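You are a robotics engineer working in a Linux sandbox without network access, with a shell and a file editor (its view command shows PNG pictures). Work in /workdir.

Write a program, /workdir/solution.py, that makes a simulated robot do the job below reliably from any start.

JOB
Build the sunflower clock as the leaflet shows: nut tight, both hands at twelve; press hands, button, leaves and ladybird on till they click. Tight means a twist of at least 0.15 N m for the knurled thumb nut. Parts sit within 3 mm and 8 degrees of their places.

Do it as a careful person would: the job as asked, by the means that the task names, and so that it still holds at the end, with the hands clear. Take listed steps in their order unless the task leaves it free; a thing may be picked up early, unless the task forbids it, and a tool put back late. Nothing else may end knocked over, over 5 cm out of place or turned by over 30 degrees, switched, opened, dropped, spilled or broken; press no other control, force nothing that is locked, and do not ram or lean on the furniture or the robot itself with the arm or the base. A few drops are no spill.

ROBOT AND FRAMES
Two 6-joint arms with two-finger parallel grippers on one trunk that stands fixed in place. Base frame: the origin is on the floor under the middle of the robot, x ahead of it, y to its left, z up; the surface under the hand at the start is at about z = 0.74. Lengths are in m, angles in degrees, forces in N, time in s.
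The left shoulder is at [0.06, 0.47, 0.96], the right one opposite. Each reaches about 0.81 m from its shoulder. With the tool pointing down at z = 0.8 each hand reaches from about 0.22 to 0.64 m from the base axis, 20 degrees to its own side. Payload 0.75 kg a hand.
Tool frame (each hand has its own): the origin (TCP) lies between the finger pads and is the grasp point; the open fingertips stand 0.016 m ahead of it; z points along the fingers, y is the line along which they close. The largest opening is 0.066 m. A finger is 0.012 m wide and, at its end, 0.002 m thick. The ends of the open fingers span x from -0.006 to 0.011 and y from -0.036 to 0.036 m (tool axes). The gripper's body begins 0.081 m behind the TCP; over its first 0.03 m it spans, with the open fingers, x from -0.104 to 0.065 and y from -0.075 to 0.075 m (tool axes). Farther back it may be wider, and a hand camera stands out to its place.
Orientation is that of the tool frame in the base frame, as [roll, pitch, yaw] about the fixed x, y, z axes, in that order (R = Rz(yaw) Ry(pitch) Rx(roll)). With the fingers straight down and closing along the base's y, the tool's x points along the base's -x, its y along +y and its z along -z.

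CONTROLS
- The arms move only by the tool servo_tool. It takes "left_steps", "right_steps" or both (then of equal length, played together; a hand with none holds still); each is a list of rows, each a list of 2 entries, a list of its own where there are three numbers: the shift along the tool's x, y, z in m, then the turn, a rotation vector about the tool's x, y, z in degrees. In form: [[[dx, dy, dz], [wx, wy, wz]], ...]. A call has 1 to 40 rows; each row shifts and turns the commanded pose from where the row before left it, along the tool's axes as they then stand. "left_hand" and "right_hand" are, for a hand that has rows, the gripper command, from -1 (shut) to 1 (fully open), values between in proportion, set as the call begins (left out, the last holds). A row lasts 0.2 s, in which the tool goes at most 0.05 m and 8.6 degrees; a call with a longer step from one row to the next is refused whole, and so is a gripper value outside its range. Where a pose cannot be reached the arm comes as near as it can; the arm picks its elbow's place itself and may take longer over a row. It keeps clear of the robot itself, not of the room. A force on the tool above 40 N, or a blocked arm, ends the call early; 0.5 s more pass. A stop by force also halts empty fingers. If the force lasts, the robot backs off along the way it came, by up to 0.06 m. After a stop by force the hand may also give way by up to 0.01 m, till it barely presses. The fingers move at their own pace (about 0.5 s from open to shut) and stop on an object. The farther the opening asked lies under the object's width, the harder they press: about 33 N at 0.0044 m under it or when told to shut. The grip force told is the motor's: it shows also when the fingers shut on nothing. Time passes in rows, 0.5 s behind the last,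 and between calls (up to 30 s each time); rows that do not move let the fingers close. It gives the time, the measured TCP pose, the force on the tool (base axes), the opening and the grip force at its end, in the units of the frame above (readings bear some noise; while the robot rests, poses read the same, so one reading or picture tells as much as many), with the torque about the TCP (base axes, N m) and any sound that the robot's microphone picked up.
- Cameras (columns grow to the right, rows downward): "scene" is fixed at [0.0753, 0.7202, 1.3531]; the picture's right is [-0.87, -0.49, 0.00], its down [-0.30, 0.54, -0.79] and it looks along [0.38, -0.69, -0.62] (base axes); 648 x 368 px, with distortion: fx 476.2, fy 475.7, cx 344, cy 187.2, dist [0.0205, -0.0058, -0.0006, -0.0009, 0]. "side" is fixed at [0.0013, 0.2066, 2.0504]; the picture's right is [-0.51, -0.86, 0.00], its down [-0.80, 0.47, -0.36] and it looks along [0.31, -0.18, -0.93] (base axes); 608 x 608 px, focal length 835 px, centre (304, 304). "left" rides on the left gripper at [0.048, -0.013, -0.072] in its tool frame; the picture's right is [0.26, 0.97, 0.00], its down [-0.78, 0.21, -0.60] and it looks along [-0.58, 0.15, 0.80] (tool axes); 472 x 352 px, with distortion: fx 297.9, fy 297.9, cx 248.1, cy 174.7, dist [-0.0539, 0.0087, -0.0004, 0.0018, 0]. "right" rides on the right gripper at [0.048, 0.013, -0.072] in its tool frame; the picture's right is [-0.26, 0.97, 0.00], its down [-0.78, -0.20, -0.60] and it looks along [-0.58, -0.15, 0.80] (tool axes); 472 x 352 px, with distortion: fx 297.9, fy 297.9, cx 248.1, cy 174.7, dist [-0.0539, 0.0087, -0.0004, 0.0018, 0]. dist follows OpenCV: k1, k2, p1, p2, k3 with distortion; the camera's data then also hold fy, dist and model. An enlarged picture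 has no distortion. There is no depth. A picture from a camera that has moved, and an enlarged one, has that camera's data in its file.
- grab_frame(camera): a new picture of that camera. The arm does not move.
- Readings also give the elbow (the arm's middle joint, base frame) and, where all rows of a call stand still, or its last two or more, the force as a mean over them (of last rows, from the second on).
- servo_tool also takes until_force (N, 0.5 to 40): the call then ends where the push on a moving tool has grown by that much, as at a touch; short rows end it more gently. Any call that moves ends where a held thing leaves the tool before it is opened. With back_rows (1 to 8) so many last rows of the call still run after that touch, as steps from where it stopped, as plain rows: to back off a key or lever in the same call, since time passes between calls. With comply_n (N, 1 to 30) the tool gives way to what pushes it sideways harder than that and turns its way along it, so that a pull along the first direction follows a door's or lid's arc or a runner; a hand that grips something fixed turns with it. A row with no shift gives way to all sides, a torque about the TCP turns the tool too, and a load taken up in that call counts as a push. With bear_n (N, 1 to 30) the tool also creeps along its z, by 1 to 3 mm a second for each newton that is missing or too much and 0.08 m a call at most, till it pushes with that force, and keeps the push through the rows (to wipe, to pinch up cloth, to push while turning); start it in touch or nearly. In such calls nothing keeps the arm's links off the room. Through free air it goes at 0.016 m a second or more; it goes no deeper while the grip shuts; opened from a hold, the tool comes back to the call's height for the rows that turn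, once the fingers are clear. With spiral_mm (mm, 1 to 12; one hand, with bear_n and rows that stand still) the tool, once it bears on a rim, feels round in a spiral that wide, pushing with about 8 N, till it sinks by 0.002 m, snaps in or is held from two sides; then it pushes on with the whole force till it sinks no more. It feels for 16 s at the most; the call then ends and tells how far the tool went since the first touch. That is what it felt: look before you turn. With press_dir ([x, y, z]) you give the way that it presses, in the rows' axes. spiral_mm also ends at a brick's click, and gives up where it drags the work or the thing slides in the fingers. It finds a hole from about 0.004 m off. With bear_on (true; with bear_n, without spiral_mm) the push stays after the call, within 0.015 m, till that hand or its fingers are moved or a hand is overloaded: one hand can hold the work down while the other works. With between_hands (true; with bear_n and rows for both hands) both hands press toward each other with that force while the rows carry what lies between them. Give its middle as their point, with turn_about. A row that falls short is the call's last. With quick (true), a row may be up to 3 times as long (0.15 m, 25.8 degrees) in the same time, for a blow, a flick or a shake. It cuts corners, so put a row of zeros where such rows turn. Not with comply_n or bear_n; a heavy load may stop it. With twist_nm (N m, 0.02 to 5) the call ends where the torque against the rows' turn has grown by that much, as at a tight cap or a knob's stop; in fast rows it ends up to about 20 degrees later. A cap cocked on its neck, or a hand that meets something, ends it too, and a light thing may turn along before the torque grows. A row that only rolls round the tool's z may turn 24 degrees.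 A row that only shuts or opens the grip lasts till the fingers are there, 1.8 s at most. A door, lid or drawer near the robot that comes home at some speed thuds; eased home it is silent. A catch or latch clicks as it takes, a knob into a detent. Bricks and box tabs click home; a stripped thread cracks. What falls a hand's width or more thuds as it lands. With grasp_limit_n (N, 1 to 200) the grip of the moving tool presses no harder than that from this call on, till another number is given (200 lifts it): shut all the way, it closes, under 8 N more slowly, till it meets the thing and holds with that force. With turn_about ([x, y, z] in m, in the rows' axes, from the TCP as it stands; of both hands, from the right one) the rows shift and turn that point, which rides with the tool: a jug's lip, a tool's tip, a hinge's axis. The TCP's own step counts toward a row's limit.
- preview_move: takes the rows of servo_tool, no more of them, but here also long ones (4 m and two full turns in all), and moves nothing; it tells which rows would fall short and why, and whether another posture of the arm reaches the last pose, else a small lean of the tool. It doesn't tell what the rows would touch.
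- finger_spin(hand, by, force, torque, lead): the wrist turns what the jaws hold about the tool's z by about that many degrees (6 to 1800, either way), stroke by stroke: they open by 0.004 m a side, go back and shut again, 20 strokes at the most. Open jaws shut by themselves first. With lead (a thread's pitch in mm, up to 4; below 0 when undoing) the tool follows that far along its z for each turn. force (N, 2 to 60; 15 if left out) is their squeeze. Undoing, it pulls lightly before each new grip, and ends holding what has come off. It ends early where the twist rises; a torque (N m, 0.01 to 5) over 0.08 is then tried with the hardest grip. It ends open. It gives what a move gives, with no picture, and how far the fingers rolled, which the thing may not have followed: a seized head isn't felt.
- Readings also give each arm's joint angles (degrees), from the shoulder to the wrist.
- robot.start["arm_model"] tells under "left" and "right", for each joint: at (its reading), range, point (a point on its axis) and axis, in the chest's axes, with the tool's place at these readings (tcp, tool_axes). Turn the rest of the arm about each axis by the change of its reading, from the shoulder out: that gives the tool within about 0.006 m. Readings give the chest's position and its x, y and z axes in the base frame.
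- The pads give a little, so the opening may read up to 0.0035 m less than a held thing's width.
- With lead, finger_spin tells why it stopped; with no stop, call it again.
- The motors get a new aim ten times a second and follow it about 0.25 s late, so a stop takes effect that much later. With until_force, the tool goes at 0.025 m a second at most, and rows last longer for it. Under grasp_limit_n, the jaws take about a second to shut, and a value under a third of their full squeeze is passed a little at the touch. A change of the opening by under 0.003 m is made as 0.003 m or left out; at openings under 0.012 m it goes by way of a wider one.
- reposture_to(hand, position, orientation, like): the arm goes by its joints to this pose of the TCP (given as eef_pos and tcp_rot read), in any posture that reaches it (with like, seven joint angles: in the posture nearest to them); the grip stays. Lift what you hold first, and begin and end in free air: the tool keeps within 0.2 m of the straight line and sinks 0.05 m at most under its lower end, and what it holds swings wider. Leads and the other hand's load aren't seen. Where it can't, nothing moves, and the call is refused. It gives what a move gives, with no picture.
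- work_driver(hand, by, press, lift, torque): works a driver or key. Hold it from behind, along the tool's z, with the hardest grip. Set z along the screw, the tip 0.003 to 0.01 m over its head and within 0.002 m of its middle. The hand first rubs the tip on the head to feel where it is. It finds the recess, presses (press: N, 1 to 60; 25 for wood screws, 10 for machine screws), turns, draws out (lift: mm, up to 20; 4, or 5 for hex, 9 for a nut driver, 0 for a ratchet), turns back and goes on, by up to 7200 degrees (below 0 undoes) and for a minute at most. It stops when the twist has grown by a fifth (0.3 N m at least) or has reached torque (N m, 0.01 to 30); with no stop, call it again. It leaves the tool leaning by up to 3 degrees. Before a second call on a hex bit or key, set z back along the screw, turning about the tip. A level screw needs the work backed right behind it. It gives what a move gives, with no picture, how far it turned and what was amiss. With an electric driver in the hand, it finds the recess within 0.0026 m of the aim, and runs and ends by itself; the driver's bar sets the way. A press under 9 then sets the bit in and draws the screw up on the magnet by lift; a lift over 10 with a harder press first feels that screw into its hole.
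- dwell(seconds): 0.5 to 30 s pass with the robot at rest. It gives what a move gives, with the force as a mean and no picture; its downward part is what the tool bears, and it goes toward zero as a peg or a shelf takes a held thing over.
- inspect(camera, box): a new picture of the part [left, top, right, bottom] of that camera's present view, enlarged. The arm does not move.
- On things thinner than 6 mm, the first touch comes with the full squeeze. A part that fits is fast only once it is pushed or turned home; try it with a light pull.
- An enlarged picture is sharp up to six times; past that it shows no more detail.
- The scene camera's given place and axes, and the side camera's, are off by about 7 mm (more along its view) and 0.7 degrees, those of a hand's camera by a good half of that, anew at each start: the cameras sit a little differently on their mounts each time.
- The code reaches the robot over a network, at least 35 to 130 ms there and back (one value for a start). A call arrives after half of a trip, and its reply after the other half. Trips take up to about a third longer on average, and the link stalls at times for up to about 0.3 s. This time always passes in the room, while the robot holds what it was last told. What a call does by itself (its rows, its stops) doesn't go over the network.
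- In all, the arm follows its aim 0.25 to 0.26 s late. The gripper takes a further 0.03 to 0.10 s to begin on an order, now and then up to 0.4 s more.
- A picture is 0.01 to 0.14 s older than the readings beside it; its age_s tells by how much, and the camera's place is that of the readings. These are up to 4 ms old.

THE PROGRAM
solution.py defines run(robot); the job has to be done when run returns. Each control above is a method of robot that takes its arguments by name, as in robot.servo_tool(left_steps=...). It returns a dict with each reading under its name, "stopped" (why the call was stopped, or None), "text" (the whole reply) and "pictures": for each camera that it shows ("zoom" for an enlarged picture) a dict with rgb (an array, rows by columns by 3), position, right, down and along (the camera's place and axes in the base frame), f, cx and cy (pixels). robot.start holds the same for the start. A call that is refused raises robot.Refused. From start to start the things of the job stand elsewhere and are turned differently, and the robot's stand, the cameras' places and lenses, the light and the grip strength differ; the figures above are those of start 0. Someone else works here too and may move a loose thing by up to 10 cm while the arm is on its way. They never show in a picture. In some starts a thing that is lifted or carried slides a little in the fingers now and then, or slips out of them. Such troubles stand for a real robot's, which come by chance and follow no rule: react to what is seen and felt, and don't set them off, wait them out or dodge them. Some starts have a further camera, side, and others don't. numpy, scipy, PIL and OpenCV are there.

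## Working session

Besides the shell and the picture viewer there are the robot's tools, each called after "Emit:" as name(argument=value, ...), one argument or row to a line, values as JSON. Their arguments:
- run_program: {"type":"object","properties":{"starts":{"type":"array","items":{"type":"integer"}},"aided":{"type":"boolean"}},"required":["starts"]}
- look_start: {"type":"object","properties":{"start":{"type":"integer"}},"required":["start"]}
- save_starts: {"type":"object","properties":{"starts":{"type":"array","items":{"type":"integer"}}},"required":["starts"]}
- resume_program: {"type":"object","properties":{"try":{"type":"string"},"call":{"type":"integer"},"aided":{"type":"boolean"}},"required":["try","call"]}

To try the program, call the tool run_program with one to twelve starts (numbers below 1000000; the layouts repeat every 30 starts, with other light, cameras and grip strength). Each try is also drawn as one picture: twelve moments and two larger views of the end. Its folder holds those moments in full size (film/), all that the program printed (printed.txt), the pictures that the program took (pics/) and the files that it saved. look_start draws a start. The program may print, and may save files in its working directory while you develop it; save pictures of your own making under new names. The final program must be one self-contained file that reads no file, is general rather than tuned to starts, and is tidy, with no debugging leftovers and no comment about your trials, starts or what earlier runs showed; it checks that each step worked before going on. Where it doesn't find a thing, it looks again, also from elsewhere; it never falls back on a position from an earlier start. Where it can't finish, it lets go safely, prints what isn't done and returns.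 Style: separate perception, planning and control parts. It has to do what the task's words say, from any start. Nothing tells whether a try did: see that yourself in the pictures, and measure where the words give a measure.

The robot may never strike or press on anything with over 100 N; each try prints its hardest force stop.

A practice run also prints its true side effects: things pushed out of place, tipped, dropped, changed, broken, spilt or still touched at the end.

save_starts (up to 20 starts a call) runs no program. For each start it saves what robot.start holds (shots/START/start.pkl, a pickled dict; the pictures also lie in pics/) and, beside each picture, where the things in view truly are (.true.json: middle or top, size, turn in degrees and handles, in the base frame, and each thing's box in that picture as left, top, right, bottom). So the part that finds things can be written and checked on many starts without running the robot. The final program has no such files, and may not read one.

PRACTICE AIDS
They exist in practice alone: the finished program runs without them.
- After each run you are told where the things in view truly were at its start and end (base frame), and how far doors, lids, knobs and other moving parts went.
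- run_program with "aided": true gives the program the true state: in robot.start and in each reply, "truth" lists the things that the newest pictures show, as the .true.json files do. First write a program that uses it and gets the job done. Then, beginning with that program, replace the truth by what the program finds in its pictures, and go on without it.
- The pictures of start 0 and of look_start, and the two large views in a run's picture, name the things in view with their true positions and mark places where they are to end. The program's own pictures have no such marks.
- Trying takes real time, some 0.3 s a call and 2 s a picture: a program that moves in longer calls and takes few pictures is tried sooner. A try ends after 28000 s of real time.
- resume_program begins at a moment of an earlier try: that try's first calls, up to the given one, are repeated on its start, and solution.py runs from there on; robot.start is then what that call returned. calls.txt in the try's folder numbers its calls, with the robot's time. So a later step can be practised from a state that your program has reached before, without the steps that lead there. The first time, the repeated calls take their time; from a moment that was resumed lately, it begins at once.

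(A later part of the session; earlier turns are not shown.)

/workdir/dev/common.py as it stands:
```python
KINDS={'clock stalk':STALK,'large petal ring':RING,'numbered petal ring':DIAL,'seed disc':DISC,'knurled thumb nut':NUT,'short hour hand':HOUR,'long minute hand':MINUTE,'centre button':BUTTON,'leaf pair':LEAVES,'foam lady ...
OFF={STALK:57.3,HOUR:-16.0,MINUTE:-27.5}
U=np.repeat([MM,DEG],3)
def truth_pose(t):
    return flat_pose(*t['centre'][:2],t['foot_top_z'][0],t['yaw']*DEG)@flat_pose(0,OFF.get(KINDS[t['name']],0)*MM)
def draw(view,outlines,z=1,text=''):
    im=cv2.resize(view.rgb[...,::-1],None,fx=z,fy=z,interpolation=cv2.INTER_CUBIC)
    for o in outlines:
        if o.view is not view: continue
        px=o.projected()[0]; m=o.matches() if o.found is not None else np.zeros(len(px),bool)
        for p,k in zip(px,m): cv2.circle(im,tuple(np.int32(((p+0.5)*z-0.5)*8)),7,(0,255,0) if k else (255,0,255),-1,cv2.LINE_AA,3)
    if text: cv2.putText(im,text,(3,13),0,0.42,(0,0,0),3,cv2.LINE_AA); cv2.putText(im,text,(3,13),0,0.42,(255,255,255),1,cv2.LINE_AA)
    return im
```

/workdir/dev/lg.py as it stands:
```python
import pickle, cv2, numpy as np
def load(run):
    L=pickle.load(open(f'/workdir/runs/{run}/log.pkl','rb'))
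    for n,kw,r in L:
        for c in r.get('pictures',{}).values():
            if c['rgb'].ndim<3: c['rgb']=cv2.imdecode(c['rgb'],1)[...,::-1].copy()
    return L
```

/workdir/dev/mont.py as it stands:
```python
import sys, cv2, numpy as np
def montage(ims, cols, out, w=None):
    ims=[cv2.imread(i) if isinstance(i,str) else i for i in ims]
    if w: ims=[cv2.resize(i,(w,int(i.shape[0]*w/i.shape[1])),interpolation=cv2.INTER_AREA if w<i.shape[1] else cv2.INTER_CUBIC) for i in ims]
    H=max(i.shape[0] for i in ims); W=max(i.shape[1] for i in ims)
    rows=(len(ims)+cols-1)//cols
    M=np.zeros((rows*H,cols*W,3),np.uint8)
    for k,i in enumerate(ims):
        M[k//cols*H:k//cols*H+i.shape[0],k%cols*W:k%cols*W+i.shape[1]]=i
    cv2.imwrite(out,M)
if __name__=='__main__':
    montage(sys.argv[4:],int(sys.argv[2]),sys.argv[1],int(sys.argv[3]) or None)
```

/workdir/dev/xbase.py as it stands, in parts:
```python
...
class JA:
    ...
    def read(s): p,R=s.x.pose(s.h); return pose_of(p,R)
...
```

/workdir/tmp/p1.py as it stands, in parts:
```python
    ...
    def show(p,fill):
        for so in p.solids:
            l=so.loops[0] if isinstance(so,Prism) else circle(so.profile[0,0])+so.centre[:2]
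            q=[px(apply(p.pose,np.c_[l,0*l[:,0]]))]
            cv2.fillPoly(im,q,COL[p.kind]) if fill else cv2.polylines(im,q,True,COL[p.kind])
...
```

```bash
cd /workdir; cat > dev/show.sh <<'E'
#!/bin/bash
# usage: show.sh run from to [all]
awk -F'[][]' -v a=$2 -v b=$3 '$2>=a && $2<=b' /workdir/runs/$1/log.txt | if [ -z "$4" ]; then grep -v '  \. ' | grep -v '>> rest\|>> build_in\|>> mount'; else cat; fi | sed 's/ stalk \[.*//; s/  */ /g' | cut -c1-${W:-170}
E
chmod +x dev/show.sh; dev/show.sh 015_start3 60 400; echo; dev/show.sh 015_start0 195 300; dev/show.sh 015_start8 130 150 a
```

```text
[63] put [ 1.74 -0.02 0. 0. -0. 0.01]
[63] >> pick stalk left tilt 0 cost 1.8
[73] grip error [0.74 0.37 1.25]
[75] grip error [ 0.71 -0.02 1.28]
[77] grip error [ 0.67 -0.21 1.13]
[79] grip error [ 0.06 -0.99 1.85]
[80] gap 28.10 30
[81] hold [-1.41 3.91 0.14 -0.04 -0.31 0.7 ]
[83] hold [-1.47 4.23 -0. -0.07 -0.23 0.72]
[83] >> put stalk left tilt 0 cost 1.8
[85] hold [-1.34 4.2 0.03 0.21 -0.4 0.52]
[89] put [-0.3 -2.81 0. -0. -0. -0. ]
[89] >> pick large petal ring left tilt 0 cost 0.0
[98] grip error [-0.55 0.13 -0.71]
[99] gap 51.90 53
[100] hold [-0.58 0.03 -0.8 0.44 0.1 -0.07]
[102] hold [-0.68 0.06 -0.78 0.46 0.11 -0.03]
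[110] offset True [-2.83 4.87 90.33 -0.21 -0.26 -0.61] height 112.33
[113] offset True [-2.96 -1.56 77.4 -0.14 0.09 0.34] height 99.40
[116] offset True [-0.91 0.32 76.64 0.24 0.23 -0.05] height 98.64
[119] offset True [ 0.08 1.16 70.96 0.13 0.19 -0.24] height 92.96
[122] offset True [ 0.3 0.68 28.05 0.23 0.15 -0.52] height 50.05
[125] offset True [ 0.34 -0.32 25.52 -0. 0.16 -0.15] height 47.52
[128] offset True [-0.26 1.65 20.24 0.58 -0.16 0.15] height 42.24
[131] offset False [-1.39 0.23 3.01 -0.06 0.13 0.2 ] height 25.01
[134] offset False [-1.36 0.48 -0.27 -0.05 0.14 0.27] height 21.73
[138] placed [-0.69 0.13 -0.1 -0.28 0.11 0.25]
[138] clock stalk cert 1.00 [ 1.91 1.68 -0. ] 1.0 at 138 [0.291, 0.056, 0.787] [0.74, 0.835] tilt 0
[138] large petal ring cert 1.00 [ 1.55 1.96 -0.1 ] 1.2 at 138 [0.3, -0.001, 0.767] [0.762, 0.773] tilt 0
[138] >> pick numbered petal ring right tilt 12 cost 2.3
[148] grip error [ 3.55 -0.12 0.62]
[150] grip error [1.49 0.24 0.69]
[152] grip error [ 0.92 -0.48 0.65]
[153] gap 48.60 50
[154] hold [ 0.17 -0.06 -0.36 -0.08 -0.07 0.52]
[156] hold [ 0.17 -0.09 0.52 -0.75 0.54 0.5 ]
[164] offset True [ 2.23 -7.11 84.98 0.06 1.12 -0.38] height 117.58
[167] offset True [-2.81 -1.93 69.76 -0.14 0.49 -0.26] height 102.36
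[170] offset True [ 0.03 -0.44 65.95 -0. -0.03 -0.05] height 98.55
[173] offset True [-0.32 -0.32 60.96 -0.16 0.04 -0.06] height 93.56
[176] offset True [ 0.63 2.59 17.41 -0.26 -0.22 0.26] height 50.01
[179] offset True [ 1.64 3.67 12.62 0.1 -0.28 -0.2 ] height 45.22
[182] offset True [ 1.68 1.79 11.58 0.15 -0.21 -0.24] height 44.18
[185] offset True [ 0.06 0.81 12.52 0.32 0.09 -0.01] height 45.12
[188] offset True [-0.01 -2. 10.19 -0.13 0.21 0.36] height 42.79
[191] offset False [ 0.33 -1.88 5.02 -0.13 -0.05 0.05] height 37.62
[194] offset False [-0.5 -2.66 2.71 -0.41 0.21 0.11] height 35.31
[198] placed [ 0.55 0.16 0.55 -0.11 0.13 -0.87]
[198] clock stalk cert 1.00 [ 3.06 1.11 -0. ] 1.4 at 198 [0.291, 0.058, 0.787] [0.74, 0.835] tilt 0
[198] numbered petal ring cert 1.00 [2.5 1.07 0.15] 1.5 at 198 [0.299, 0.001, 0.778] [0.773, 0.784] tilt 0
[198] >> relay seed disc
[198] >> pick seed disc left tilt 25 cost 1.8
[208] grip error [-1.64 -0.13 0.13]
[210] grip error [ 0.99 -0. 0.91]
[212] grip error [ 1.32 -0.19 1. ]
[214] grip error [ 0.21 -0.05 0.29]
[215] gap 54.10 56
[216] hold [-0.13 -0.77 -0.59 -0.45 0.47 -1.41]
[218] hold [-0.15 -0.83 -0.6 -0.85 0.66 -1.7 ]
[218] >> put seed disc left tilt 25 cost 1.8
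[220] hold [-0.07 -1.06 -0.49 -0.09 0.63 -2.12]
[224] put [-0.86 -2.04 0. 0. -0. 1.17]
[224] >> pick seed disc left tilt 0 cost 3.2
[233] grip error [ 0.1 -0.16 0.51]
[234] gap 54.00 56
[235] hold [ 0.47 -0.42 1.36 -0.74 0.05 0.81]
[237] hold [ 0.5 -0.42 1.41 -0.3 0.5 -0.32]
[245] offset True [ 2.38 4.43 67.88 1.62 -0.09 -2.63] height 111.08
[248] offset True [ 1.32 1.09 59.59 0.5 -0.78 -0.1 ] height 102.79
[251] offset True [ 1.31 0.67 59.27 0. -0.81 -0.23] height 102.47
[254] offset True [ 0.2 0.5 49.45 -0.05 -0.03 0.17] height 92.65
[257] offset True [ 0.67 0.1 42.89 -0.07 -0.38 -0.34] height 86.09
[260] offset True [-0.05 -0.05 39.39 -0.07 -0.26 0.08] height 82.59
[263] offset True [-0.04 -0.12 32.01 -0.03 -0.14 0.11] height 75.21
[266] offset True [-1.46 -0.21 24.95 -0.19 0.39 -0.35] height 68.15
[269] offset True [-1.22 0.28 23.44 0.13 0.38 0.23] height 66.64
[272] offset True [ 0.56 -0.31 22.66 -0.23 -0.26 -0.21] height 65.86
[275] offset True [ 1.68 0.12 20.74 -0.05 -0.96 0.37] height 63.94
[278] offset True [-0.35 -0.51 2.91 -0.14 -0.54 -0.41] height 46.11
[281] offset True [-0.47 0.07 0.67 0.02 -0.11 0.15] height 43.87
[285] placed [0.44 0.37 0.48 0.34 0.32 0.37]
[285] clock stalk cert 1.00 [ 1.82 1.43 -0. ] 2.0 at 285 [0.291, 0.059, 0.787] [0.74, 0.835] tilt 0
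[285] seed disc cert 1.00 [ 2.4 1.47 -0.33] 0.0 at 285 [0.299, 0.002, 0.79] [0.784, 0.796] tilt 0
[285] >> pick thumb nut right tilt 0 cost 3.1
[295] grip error [ 1.17 -5.14 3.15]
[297] grip error [ 0.59 -3.08 3.1 ]
[299] grip error [-0.81 1.82 1.15]
[301] grip error [-0.76 1.79 1.94]
[302] gap 25.80 26
[303] hold [-0.01 -0.23 2.89 -1.78 -1.27 -0.41]
[305] hold [-0.03 -0.3 2.95 -2.64 -0.23 -0.11]
[313] offset True [-9.71 0.35 58.29 -1.38 0.44 -0.05] height 113.09
[316] offset True [-1.24 1.16 41.06 0.01 0.19 0.24] height 95.86
[319] offset True [-0.17 0.21 41.63 0.21 0.07 0.19] height 96.43
[322] offset True [ 0.66 -1.37 37.67 0.35 -0.09 -0.4 ] height 92.47
[325] offset True [-0.27 -0.74 36.45 0.45 0.15 -0.28] height 91.25
[328] offset True [-1.17 -0.15 28.67 0.27 0.25 0.32] height 83.47
[331] offset True [ 0.69 -0.8 19.32 -0.06 -0.15 -0.09] height 74.12
[334] offset True [ 0.59 -1.5 16.09 -0.69 0.11 -0.17] height 70.89
[337] offset True [-0.17 -1.55 13.57 -0.47 0.04 -0.19] height 68.37
[340] offset True [-0.21 -0.69 9.46 -0.03 0.36 0.27] height 64.26
[343] offset True [ 0.3 -1.08 9.17 -0.17 -0.14 0.02] height 63.97
[346] offset True [ 0.13 -1.14 9.51 -0.5 -0.27 0.44] height 64.31
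[349] offset True [-1.11 -0.29 9.58 -0.12 0.14 0.25] height 64.38
[352] offset True [ 0.38 -1.55 10.01 -0.23 0.05 0.41] height 64.81
[355] offset True [ 0.05 -1.65 11.12 -0.32 -0.16 -0.05] height 65.92
[358] offset True [-0.31 -0.26 11.73 -0.16 -0.23 -0.03] height 66.53
[361] offset True [-0.73 0.64 9.66 0.65 0.18 -0.23] height 64.46
[365] placed [ 0.01 0.52 9.12 -0.27 0.78 -1.44]
[365] clock stalk cert 1.00 [ 2.1 1.83 -0. ] 1.3 at 365 [0.29, 0.058, 0.787] [0.74, 0.835] tilt 0
[365] knurled thumb nut cert 1.00 [2.4 2.37 2.92] 0.0 at 365 [0.297, 0.001, 0.806] [0.801, 0.811] tilt 0

[200] grip error [-0.2 -1.32 -1.23]
[202] grip error [-1.13 1.71 0.87]
[204] grip error [-0.23 0.81 0.96]
[205] gap 54.50 56
[206] hold [ 0.23 -0.34 0.32 0.38 0.66 0.33]
[208] hold [ 0.13 -0.34 0.22 0.45 0.97 0.73]
[216] offset False [ 2.34 2.76 57.35 -0.46 0.87 -1.36] height 100.55
[219] offset False [ 0.36 0.16 50.14 -0.23 0.62 -0. ] height 93.34
[222] offset False [-0.18 -0.19 52.34 -0.11 0.22 -0.07] height 95.54
[225] offset False [-0.39 -0.28 48.12 0.23 -0.14 -0.06] height 91.32
[228] offset False [ 1.82 1.72 47.84 0.79 -0.81 -0.05] height 91.04
[231] offset False [ 1.84 1.75 47.82 0.81 -0.82 -0.05] height 91.02
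[234] offset False [ 1.43 1.32 43.98 0.62 -0.62 -0.17] height 87.18
[237] offset False [-1.58 0.69 34.93 0.09 0.31 0.44] height 78.13
[240] offset False [-4.12 -0.32 31.76 -0.3 0.81 0.5 ] height 74.96
[243] offset False [-2.59 -2.9 31.75 -0.28 0.92 -0.1 ] height 74.95
[246] offset False [-0.98 -3.18 32.1 -0.25 0.6 -0.72] height 75.30
[249] offset False [-0.43 -1.89 32.93 -0.13 0.4 0.14] height 76.13
[252] offset False [-1.02 -2.46 34.74 -0.31 0.64 -0.19] height 77.94
[255] offset False [-0.08 0.03 32.47 0.08 -0.16 -0.15] height 75.67
[258] offset False [ 0.66 0.52 31.76 0.27 -0.4 -0.02] height 74.96
[261] offset False [-1.84 -0.58 22.45 -0.11 0.07 0.4 ] height 65.65
[264] offset False [-2.43 -0.41 22. 0.11 0.47 -0.05] height 65.20
[267] offset False [-2.34 -0.47 22.11 0.09 0.49 -0.09] height 65.31
[270] offset False [-0.62 -1.08 22.5 -0.05 0.3 -0.32] height 65.70
[273] offset False [-0.29 -0.72 22.64 -0.04 0.24 -0.02] height 65.84
[276] offset False [ 1.25 0.63 20.34 0.46 -0.32 0.01] height 63.54
[279] offset False [ 1.35 0.82 5.26 0.48 -0.33 0.03] height 48.46
[282] offset False [ 1.72 1.33 4.37 0.66 -0.54 0.03] height 47.57
[286] placed [ 2.57 1.47 4.06 0.58 -0.68 0.07]
[286] clock stalk cert 1.00 [ 1.59 22.3 0. ] 1.5 at 286 [0.283, 0.018, 0.787] [0.74, 0.835] tilt 0
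[286] seed disc cert 1.00 [ 6.37 -2.84 9.26] 0.0 at 286 [0.278, -0.017, 0.809] [0.778, 0.841] tilt 54
[286] >> pick thumb nut right tilt 0 cost 6.6
[296] grip error [ 1.76 -0.21 1.55]
[298] grip error [ 0.36 -0.13 0.32]
[299] gap 25.70 26
[300] hold [-0.33 -0.08 0.16 -0.16 -0.21 -0.01]
[131] offset False [ 1.16 1.12 2.44 0.01 0.05 -0.39] height 24.44
[132] . servo_ l 1 t 128.80 F [-0.8, 1.3, 1.9] M [0.11, 0.08, -0.05] gap 51.50 
[134] offset False [ 1.66 0.35 -1.38 -0.15 -0.07 -0.03] height 20.62
[135] . servo_ l 2 {'left_hand': 0.85} t 130.40 F [-0.6, 1.0, 1.2] [-0.57, 0.62, 1.52] M [0.0, -0.03, 0.0] gap 61.60 
[136] . servo_ l 2 t 131.30 F [1.0, -0.7, -3.1] M [-0.06, -0.1, 0.0] gap 61.60 
[138] placed [ 0.86 1.54 -2.12 0.21 0.08 0.27]
[138] clock stalk cert 1.00 [1.54 1.19 0. ] 2.3 at 138 [0.28, 0.056, 0.787] [0.74, 0.835] tilt 0
[138] large petal ring cert 1.00 [ 1.98 -0.04 -2.12] 2.6 at 138 [0.297, 0.001, 0.767] [0.762, 0.773] tilt 0
[138] >> build_in numbered petal ring
[138] >> mount numbered petal ring right tilt 0 cost 1.5
[138] >> pick numbered petal ring right tilt 0 cost 1.5
[138] >> rest left
[139] . servo_ l 36 t 139.60 F [4.3, 0.3, 1.2] M [0.02, -0.15, -0.03] gap 61.60 
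[140] . servo_ r 32 t 146.60 F [0.8, 1.0, 1.1] M [-0.06, 0.14, -0.03] gap 65.90 
[141] . servo_ r 2 {'right_hand': 0.85} t 147.70 F [0.7, 1.8, 1.5] [1.02, 0.61, 1.54] M [-0.07, 0.13, 0.03] gap 61.00 
[143] truth used
[143] >> rest left
[144] . servo_ r 7 t 149.90 F [0.6, 0.9, 2.1] M [-0.03, 0.11, 0.02] gap 61.00 
[145] . servo_ r 2 {'right_hand': 0.85} t 150.80 F [0.7, -0.2, 2.0] [1.19, 0.9, 1.69] M [-0.01, 0.13, 0.02] gap 61.00 
[146] !! setback pick not seen
[146] !! setback mount not seen
[146] !! setback build_in not seen
[146] Traceback (most recent call last):
```

```bash
cd /workdir; a=runs/015_start3/ov; b=runs/015_start0/ov; c=runs/015_start8/ov; python3 - <<E
import sys,glob,cv2,numpy as np; sys.path.insert(0,'dev')
from mont import montage
ims=[]
for p in "$a/0128* $a/0131* $a/0191* $a/0275* $a/0343* $b/0211* $b/0214* $b/0216* $c/0142* $c/0146*".split():
    for f in glob.glob(p):
        im=cv2.imread(f); ims+=[im[:,k:k+472] for k in range(0,im.shape[1],472)]
montage(ims,4,'tmp/a.png')
E
cat > dev/ov.py <<'E'
import sys,glob,cv2,numpy as np; sys.path.insert(0,'/workdir/dev')
from mont import montage
ims=[]; run=None
for a in sys.argv[1:]:
    if '_' in a: run=a; continue
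    lo,hi=(map(int,a.split('-')) if '-' in a else (int(a),int(a)))
    for f in sorted(glob.glob(f'/workdir/runs/{run}/ov/*.jpg')):
        if lo<=int(f.split('/')[-1][:4])<=hi:
            im=cv2.imread(f); ims+=[im[:,k:k+472] for k in range(0,im.shape[1],472)]
montage(ims,4 if len(ims)>3 else len(ims),'/workdir/tmp/a.png',None if len(ims)<=12 else 400); print(len(ims))
E
dev/show.sh 015_start0 208 216 a
```

```text
[208] hold [ 0.13 -0.34 0.22 0.45 0.97 0.73]
[209] . servo_ l 12 t 211.80 F [1.9, -1.7, 2.5] M [0.15, 0.08, -0.05] gap 54.50 
[212] . servo_ r 2 {'right_hand': 1.0} t 213.60 F [2.5, 0.7, 2.1] [2.28, -0.15, 0.67] M [-0.04, 0.03, 0.0] gap 65.80 
[213] . servo_ r 21 t 218.50 F [0.8, 0.3, 1.3] M [-0.09, 0.04, -0.04] gap 65.80 
[216] offset False [ 2.34 2.76 57.35 -0.46 0.87 -1.36] height 100.55
```

View /workdir/tmp/a.png

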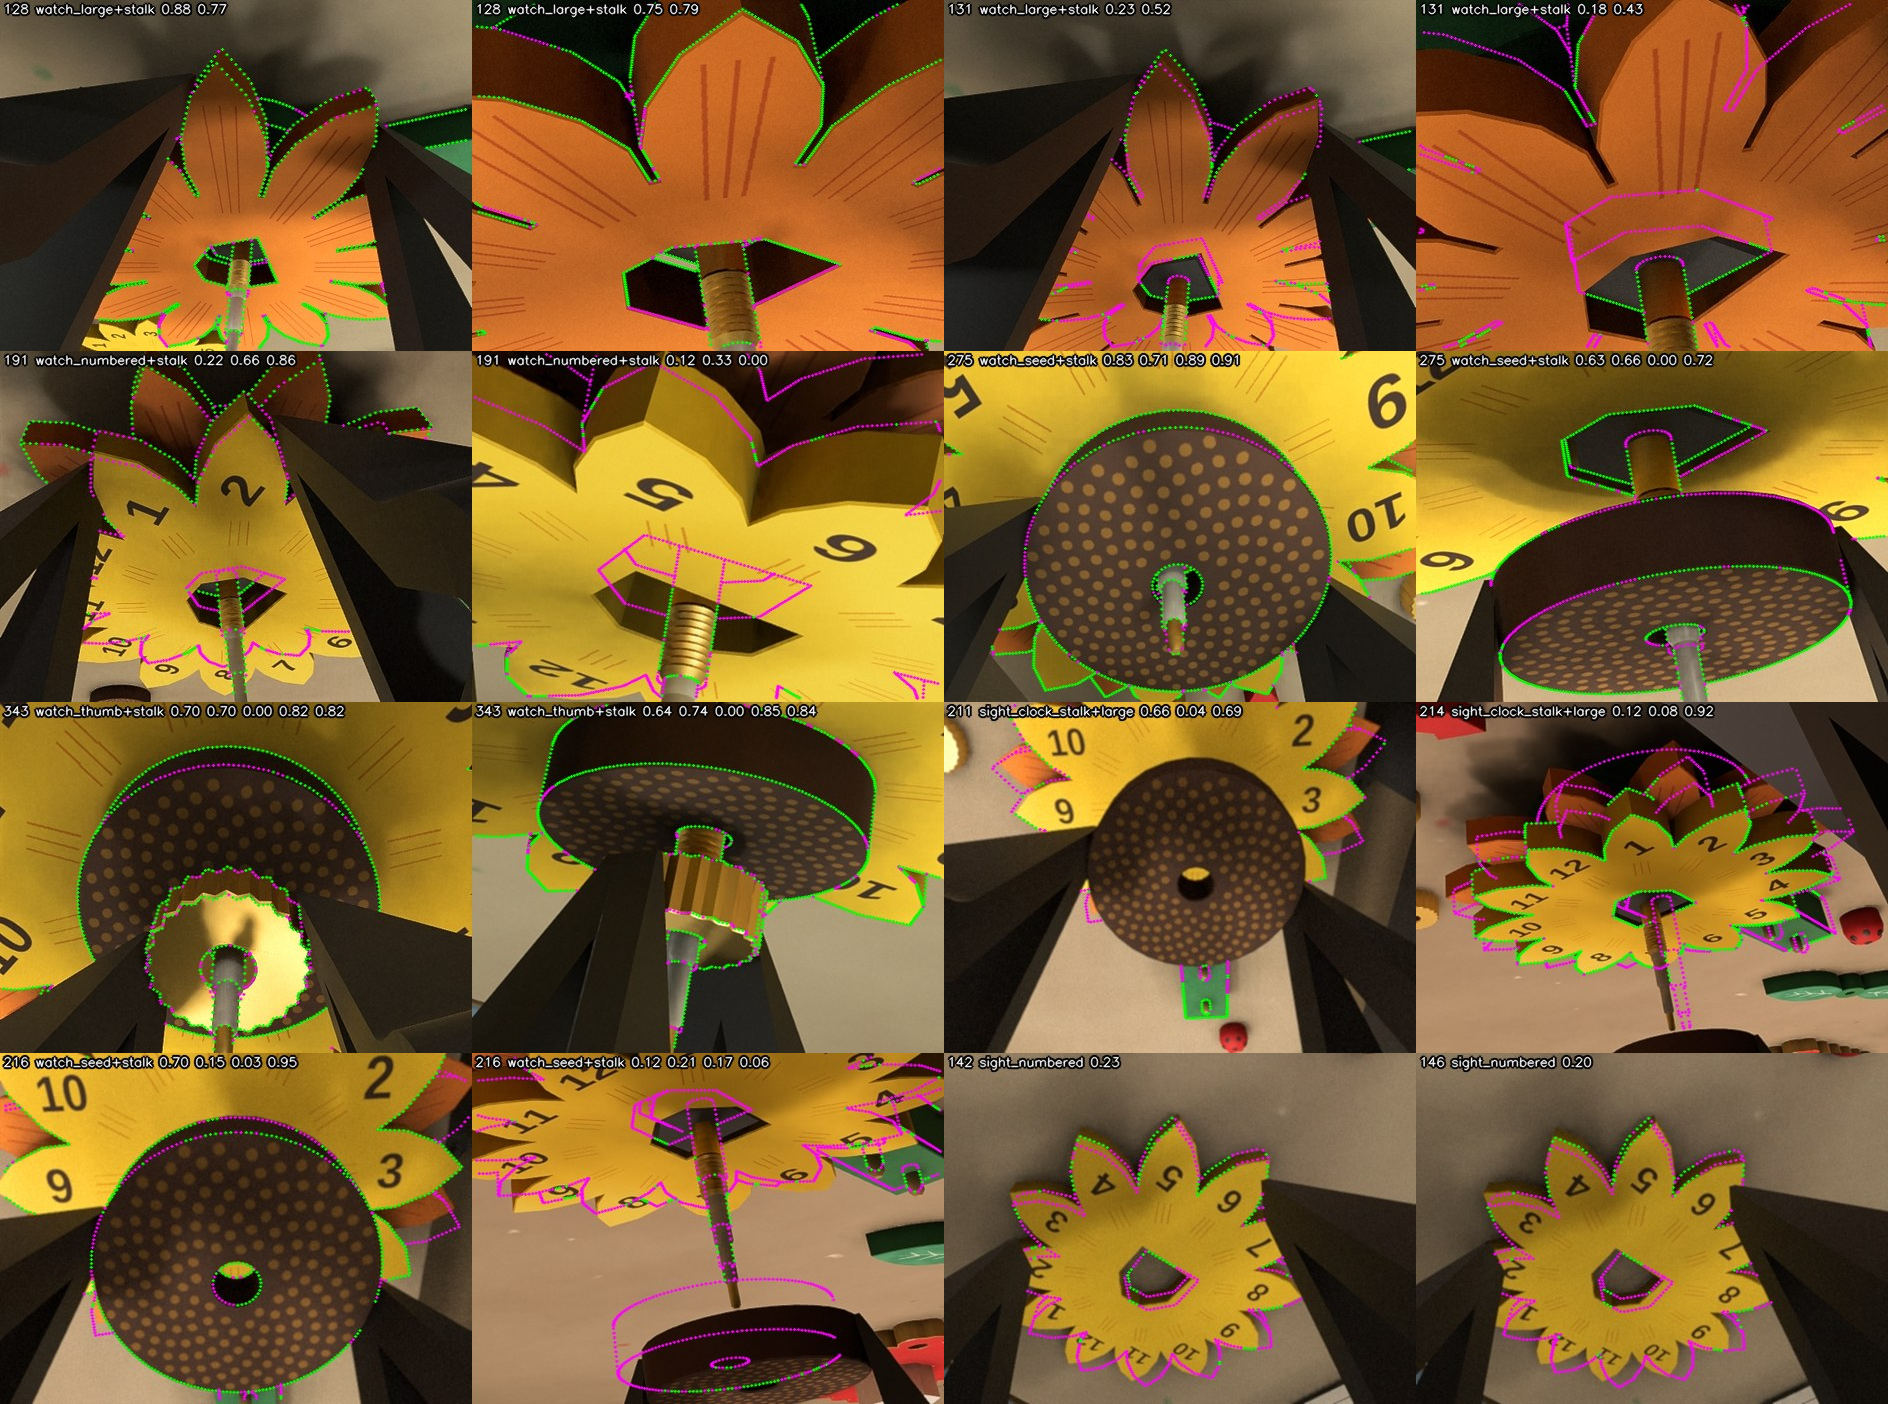

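```bash
cd /workdir; cat > tmp/m1.py <<'E'
exec(open('/workdir/dev/nw.py').read())
for run in sys.argv[1:2]:
    M=pickle.load(open(f'/workdir/runs/{run}/moves.pkl','rb'))
    for m in M:
        if m['side']==sys.argv[2] and int(sys.argv[3])<=m['call']<=int(sys.argv[4]):
            f=lambda v:' '.join(f'{x:6.2f}' for x in np.degrees(v))
            print(f"{m['call']:3d}{'*' if not m['free'] else ' '} want",f(m['path'][-1]-m['before']),'| err',f(m['after']-m['path'][-1]),'| q-c',f(m['after']-m['command']))
E
python3 tmp/m1.py 015_start3 left 60 290;  python3 tmp/m1.py 015_start3 right 138 200
```

```text
 65  want  60.28  54.02 -33.32   0.43 -31.34  55.18 | err   0.53  -0.43  -0.06  -0.40   0.30   0.50 | q-c  -0.02  -0.84  -0.03   0.14   0.45  -0.07
 68  want  -1.49   4.44   2.01   3.32  -6.47   0.46 | err  -0.08  -0.03  -0.09  -0.30  -0.19   0.13 | q-c  -0.07  -0.69  -0.09  -0.24   0.13  -0.14
 70  want   0.00   2.01   0.09   0.47  -1.69  -0.26 | err  -0.04   0.17  -0.13  -0.28  -0.12   0.23 | q-c  -0.08  -0.51  -0.19  -0.40   0.09   0.44
 72  want   0.01   0.18   0.12   0.26  -0.19  -0.19 | err  -0.07   0.18  -0.03   0.06   0.14  -0.31 | q-c  -0.13  -0.40  -0.17  -0.23   0.28   0.03
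 74  want   0.05  -0.26   0.24  -0.25  -0.35   0.37 | err  -0.04   0.21  -0.22   0.24   0.35   0.24 | q-c  -0.15   0.94  -0.37   0.22   0.57  -0.00
 76  want  -0.04  -0.28   0.26  -0.06  -0.31  -0.27 | err  -0.01   0.23  -0.23   0.08   0.31   0.09 | q-c  -0.14   1.08  -0.51   0.21   0.74   0.39
 78  want  -0.08  -0.24   0.22   0.01  -0.22  -0.15 | err   0.03   0.17   0.03   0.08  -0.42  -0.50 | q-c  -0.11   1.17  -0.39   0.26   0.20  -0.14
 82  want   0.00  -3.25  -0.29   0.01   3.54  -0.02 | err   0.05   0.50   0.29  -0.06  -0.30   0.02 | q-c  -0.07   1.60   0.39   0.17  -0.33   0.08
 84  want   6.82  -7.06  14.84   0.05  -8.65 -71.31 | err   0.31  -0.75   0.23  -0.29  -0.32   0.06 | q-c  -0.02  -0.55   0.00  -0.10  -0.13   0.14
 86* want  -0.19   3.71  -0.41  -0.09  -2.16   0.51 | err  -0.04  -0.45  -0.08   0.10   0.64  -0.01 | q-c   0.05  -0.70   0.33   0.11   0.63  -0.30
 88  want   0.00  -5.85  -0.74   0.05   6.59  -0.09 | err  -0.03   0.06   0.05  -0.11   0.15   0.10 | q-c   0.06   1.01   0.46  -0.09  -0.25  -0.19
 90  want -37.97  -7.56   9.07   0.69  -1.16 -87.28 | err  -0.07  -0.44   0.12   1.12   0.03  -0.90 | q-c   0.01  -0.66   0.05   0.83   0.11  -0.73
 93  want  -0.08   6.11   1.03  -1.07  -6.59   3.49 | err   0.14   0.02  -0.00   0.05  -0.17   0.41 | q-c   0.17  -0.46   0.00   0.67  -0.06  -0.36
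 95  want  -0.06   2.28   0.17  -0.28  -2.38  -0.13 | err   0.11   0.10  -0.18  -0.03   0.26   0.20 | q-c   0.22  -0.37  -0.17   0.62   0.26   0.07
 97  want  -0.08   0.45   0.14   0.01  -0.72  -0.09 | err   0.13  -0.04  -0.16  -0.21   0.36   0.35 | q-c   0.31  -0.45  -0.26   0.42   0.52   0.35
101  want  -0.00  -3.97  -0.23   0.02   4.19  -0.03 | err   0.06   0.20   0.15   0.09   0.06  -0.26 | q-c   0.31   0.97   0.45   0.59   0.03  -0.05
103  want  45.30   1.28 -21.59   0.04  20.84 152.51 | err   0.03  -0.11  -0.43  -0.75   0.02   0.10 | q-c   0.08  -0.42  -0.54  -0.19   0.43  -0.25
111  want   0.33  -0.11   2.75  -0.21  -2.91   1.03 | err  -0.37   0.09   0.09   0.01   0.03   0.10 | q-c  -0.30   0.91  -0.28   0.11   0.45  -0.20
114  want   0.30   0.10   0.03   0.13  -0.24  -0.10 | err  -0.03  -0.15   0.23  -0.19  -0.35   0.05 | q-c  -0.18  -0.48  -0.09  -0.32   0.09   0.21
117* want   0.03   0.69   0.23   0.19  -0.64  -0.00 | err  -0.00  -0.09  -0.12  -0.06   0.03  -0.24 | q-c  -0.17  -0.50  -0.30  -0.31   0.26  -0.04
120  want  -0.09   4.08   2.04   0.18  -5.95   0.07 | err   0.10  -0.19   0.01  -0.09   0.15  -0.21 | q-c  -0.07  -0.60  -0.17  -0.33   0.38  -0.01
123  want  -0.05   0.42  -0.16   0.11  -0.00   0.41 | err   0.02  -0.14   0.13  -0.02   0.09  -0.08 | q-c  -0.10  -0.67   0.45  -0.32   0.41  -0.41
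126* want  -0.09   0.88  -0.00   0.18  -0.84  -0.03 | err  -0.06  -0.01  -0.40   0.07  -0.10   0.18 | q-c   0.08  -0.63   0.01  -0.24   0.28  -0.20
129* want   0.10   1.99   0.30  -0.35  -1.76   0.15 | err  -0.19  -0.07  -0.19   0.06   0.20   0.06 | q-c  -0.29  -0.69  -0.29  -0.00   0.58  -0.32
132* want   0.07   0.42   0.32   0.17  -0.77  -0.23 | err  -0.09  -0.08  -0.28  -0.11   0.41   0.34 | q-c  -0.19  -0.69  -0.38  -0.42   0.79   0.36
136  want  -0.00  -3.23  -0.62   0.01   3.85  -0.02 | err  -0.01   0.26   0.02   0.07  -0.01   0.20 | q-c  -0.11   0.85   0.43  -0.24  -0.03   0.22
139  want -74.21 -52.99  24.77  -0.60  37.43 -53.72 | err  -0.87   0.10  -0.30   1.08  -0.01  -0.98 | q-c  -0.74   0.85  -0.38   0.81  -0.04  -0.83
161  want  69.95  15.88  31.21   0.05 -76.94   7.26 | err   0.32  -2.16  -0.75   0.19   2.72  -0.45 | q-c  -0.31  -2.55  -1.02   0.57   3.09  -1.29
200  want -27.98  48.64 -74.64   6.91  21.22 -12.36 | err   0.14   0.31  -0.22  -0.18   0.58   0.68 | q-c  -0.06  -1.28  -0.94   0.31   2.15  -0.03
203  want   0.57   4.30   1.37  -0.65  -5.87   0.26 | err   0.46  -0.07   0.63   0.09  -0.51   0.36 | q-c   0.10  -1.48  -0.22   0.71   1.41  -0.34
205  want  -0.31   2.23  -1.26  -0.32  -0.65   0.21 | err   0.15   0.20   0.10  -0.12   0.11   0.28 | q-c   0.31  -1.25   0.12   0.56   1.72  -0.21
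207  want  -0.31   0.07   0.24   1.00  -0.88  -1.94 | err   0.09  -0.01  -0.09  -0.11  -0.01   0.17 | q-c   0.33  -1.34  -0.51   0.25   1.66   0.25
209  want  -0.27  -0.01   0.03   1.18   0.44  -1.76 | err   0.04   0.02   0.23  -0.19  -0.22   0.22 | q-c   0.34  -1.32  -0.24   0.11   1.05   0.40
211  want  -0.22  -0.01  -0.25   1.14   0.36  -2.18 | err   0.00  -0.02   0.34   0.06  -0.17  -0.19 | q-c   0.33  -1.35   0.51   0.24   0.97   0.12
213  want  -0.25   0.06  -0.45   1.21   0.57  -2.38 | err  -0.00  -0.09   0.21  -0.20  -0.07   0.28 | q-c   0.33  -1.43   0.59   0.02   0.97   0.48
217  want  -0.00  -3.25   0.10  -0.48   3.13   0.61 | err  -0.07   0.69  -0.13   0.09   0.20   0.03 | q-c   0.26   0.49  -0.12   0.43   1.19  -0.01
219  want   0.32 -13.05  27.07  -2.47 -14.66   6.61 | err  -0.15  -0.83   0.24   1.26  -0.28  -1.71 | q-c  -0.10  -1.81   0.16   1.41   1.23  -1.33
221* want   0.31   3.62   0.41  -1.83  -3.78   2.51 | err   0.01  -0.48  -0.06   0.35  -0.05  -0.30 | q-c  -0.04  -1.96   0.01   1.50   1.29  -1.34
223  want  -0.00  -6.23  -0.13  -0.70   6.35   0.77 | err   0.29   0.71  -0.65  -0.78   0.32   1.21 | q-c   0.25   0.43  -0.08   0.37   1.27   0.17
225  want  -0.41  11.64 -31.46  -1.48  44.88  59.11 | err  -0.36  -0.15  -0.55  -0.08   0.10  -0.12 | q-c   0.01  -1.20  -0.88   0.60   1.64  -0.44
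228  want   0.89   4.45   1.75  -2.68  -5.56   1.67 | err  -0.05   0.10  -0.20   0.25   0.13  -0.07 | q-c  -0.13  -1.04  -0.85   0.88   1.73  -0.46
230  want   0.04   1.58   0.53  -0.35  -2.26   0.15 | err  -0.03  -0.15  -0.08   0.08   0.07   0.05 | q-c  -0.15  -1.23  -0.85   0.86   1.75  -0.38
232  want  -0.07   0.43   0.24   0.17  -0.53   0.29 | err   0.03   0.02   0.03  -0.10   0.05   0.04 | q-c   0.14  -1.15  -0.79   0.49   1.77  -0.36
236  want  -0.00  -3.03  -0.22  -0.01   3.25   0.02 | err  -0.07   0.42   0.35   0.00  -0.49   0.29 | q-c   0.06   0.46   0.05   0.53   0.85  -0.09
238  want  26.59 -11.58   4.21  -0.68   5.94 -117.46 | err   0.21   0.55  -0.57  -0.93   0.56   0.06 | q-c   0.06   0.84  -1.16  -0.16   1.62   0.26
246  want  -0.18   0.35   1.47   1.65  -1.63   1.97 | err   0.02  -0.36   0.14  -0.34  -0.31   0.06 | q-c   0.23  -0.94  -0.79  -0.37   1.48  -0.10
249  want  -0.08   0.66  -0.34   0.50   0.49  -0.14 | err  -0.03  -0.60   0.26  -0.04  -0.36  -0.10 | q-c   0.19  -1.40  -0.10  -0.27   0.85   0.17
252* want   0.08   1.16   0.08  -0.04  -0.43   0.32 | err  -0.04  -0.13  -0.00  -0.01   0.14   0.17 | q-c  -0.08  -1.28  -0.70  -0.27   1.53  -0.02
255  want   0.08   0.65   0.59  -0.05  -1.22  -0.09 | err  -0.02  -0.31   0.04   0.04  -0.02  -0.29 | q-c  -0.06  -1.46  -0.66  -0.21   1.37  -0.08
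258  want   0.05   0.49  -0.04  -0.10  -0.08   0.42 | err  -0.01  -0.14   0.08   0.02  -0.04   0.14 | q-c  -0.05  -1.48  -0.59   0.02   1.34  -0.22
261* want   0.03   0.84   0.02  -0.09  -0.60  -0.03 | err   0.02  -0.19   0.25   0.01  -0.20   0.13 | q-c  -0.03  -1.61  -0.37   0.03   1.16  -0.15
264  want   0.00   0.54   0.05  -0.04  -0.46  -0.09 | err   0.01   0.22  -0.09   0.02   0.43  -0.29 | q-c  -0.04  -1.21  -0.71   0.04   1.78  -0.17
267  want   0.05   0.02   0.00  -0.19  -0.41   0.47 | err  -0.04   0.22  -0.17  -0.08   0.44   0.27 | q-c  -0.08  -1.08  -0.84  -0.05   2.05  -0.19
270  want  -0.02   0.01   0.10   0.15  -0.49  -0.31 | err   0.05   0.13  -0.19   0.02   0.10  -0.15 | q-c  -0.02  -1.03  -0.96  -0.24   1.97  -0.05
273* want   0.06   0.50   0.07  -0.26  -0.32   0.37 | err  -0.02  -0.44   0.17   0.05  -0.38   0.26 | q-c  -0.06  -1.53  -0.72   0.04   1.55  -0.12
276* want   0.04   2.05  -0.03  -0.10  -1.07  -0.28 | err   0.02  -0.56   0.67  -0.00  -0.64  -0.17 | q-c  -0.02  -1.64  -0.22  -0.01   1.29  -0.16
279* want   0.01   0.94  -0.79  -0.18   0.39   0.50 | err   0.07  -0.53   0.52  -0.10  -0.22   0.22 | q-c   0.03  -1.61   0.13  -0.10   1.32  -0.17
283  want   0.00  -2.65  -1.17   0.01   3.81  -0.03 | err  -0.05   0.23   0.42  -0.03  -0.57   0.22 | q-c  -0.09   0.35   0.04  -0.04   0.96  -0.17
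286  want -69.21 -58.58  39.57  -0.91  29.64  54.99 | err  -0.58   0.54  -1.07   1.07   0.27  -0.42 | q-c  -0.41   0.80  -1.71   1.05   1.46  -0.68
140  want -21.49  30.33 -44.80  -2.62  22.45  12.11 | err  -0.06  -1.52  -0.56   0.68   3.24  -0.40 | q-c  -0.20  -3.26  -1.79   0.40   4.47  -0.35
143  want  -0.99   7.40   1.06   0.28  -9.65  -2.27 | err   0.31  -1.44   1.13   0.45   1.30  -0.23 | q-c   0.13  -4.09  -0.43   0.34   3.73  -0.02
145  want  -0.29   3.65  -0.99  -0.78  -3.72   0.61 | err   0.01  -0.65   0.93   0.32   0.49  -0.49 | q-c   0.02  -4.17   0.54   0.72   3.70  -0.82
147  want  -0.04   1.19  -1.00  -0.47  -0.95   0.60 | err  -0.00  -0.02   0.26  -0.05   0.45  -0.02 | q-c   0.01  -3.93   0.43   0.54   3.96  -0.64
149  want  -0.04  -0.02  -0.16  -0.01  -0.56  -0.01 | err  -0.06   0.08   0.07   0.14   0.03  -0.23 | q-c  -0.05  -3.84   0.39   0.70   3.80  -0.87
151  want   0.02  -0.05  -0.11  -0.28  -0.07   0.29 | err  -0.08   0.10   0.01  -0.10   0.01  -0.25 | q-c  -0.11  -3.78   0.37   0.55   3.81  -1.02
155  want  -0.00  -3.65  -0.16   0.21   3.80  -0.27 | err  -0.08   0.52  -0.35   0.24   0.23  -0.39 | q-c  -0.16  -2.09   0.03   0.58   3.63  -0.91
157  want  25.01 -13.39   4.43  -1.12   9.65   5.23 | err   0.52   0.01  -1.35  -0.87   0.75   0.96 | q-c   0.15  -3.49  -1.69  -0.14   4.69  -0.19
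165  want  -1.32   1.02   1.78   1.56  -2.37  -2.37 | err  -0.02   0.14  -0.47  -0.57  -0.16   0.46 | q-c   0.17  -3.36  -1.62  -0.60   4.23   0.28
168  want  -0.05   0.02   0.68   0.51  -0.34  -0.57 | err   0.01   0.07  -0.08  -0.14  -0.07   0.15 | q-c   0.18  -3.34  -1.51  -0.52   4.22   0.24
171* want  -0.04   0.65   0.51  -0.08  -1.17   0.02 | err  -0.16  -0.19  -0.06   0.12   0.08  -0.18 | q-c   0.03  -3.56  -1.54  -0.10   4.33   0.00
174  want   0.02   4.87   1.75  -0.53  -6.46   0.63 | err  -0.15  -0.58   0.83  -0.08  -0.41  -0.01 | q-c   0.03  -3.95  -0.65  -0.30   3.84  -0.23
177  want   0.34   0.78  -0.72  -0.68   0.07   1.04 | err  -0.30  -0.17   0.63   0.43  -0.05  -0.42 | q-c  -0.45  -3.89   0.15   0.16   3.56  -0.64
180  want   0.13   0.52  -0.79  -0.25   0.04   0.09 | err  -0.04  -0.04   0.23   0.08   0.08   0.17 | q-c  -0.37  -3.86   0.12   0.07   3.66  -0.30
183  want  -0.06   0.16  -0.39  -0.06  -0.03  -0.27 | err  -0.02  -0.02  -0.04  -0.44   0.27   0.28 | q-c  -0.13  -3.87  -0.01  -0.40   3.90   0.32
186* want  -0.07   0.63   0.16   0.31  -1.02  -0.23 | err  -0.02  -0.16  -0.22  -0.09   0.04  -0.36 | q-c  -0.15  -4.01  -0.72  -0.56   4.23  -0.16
189* want  -0.11   0.84   0.34  -0.00  -0.95   0.31 | err   0.03  -0.18  -0.36   0.13   0.43  -0.14 | q-c  -0.09  -4.04  -0.86  -0.34   4.63  -0.34
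192* want  -0.11   0.70   0.40  -0.25  -1.02   0.17 | err   0.01  -0.33  -0.37  -0.02   0.24  -0.05 | q-c  -0.11  -4.19  -0.86  -0.25   4.43  -0.24
196  want  -0.00  -3.55  -0.77   0.34   4.31  -0.44 | err  -0.01   0.71  -0.61  -0.04   0.34  -0.03 | q-c  -0.13  -1.95  -0.61  -0.51   4.13   0.17
199  want -71.27 -44.15  10.45   2.06  54.81 -19.81 | err  -0.46   2.46  -4.17   1.10   0.91  -1.01 | q-c  -0.59   0.23  -5.04   0.61   4.91  -0.82
```

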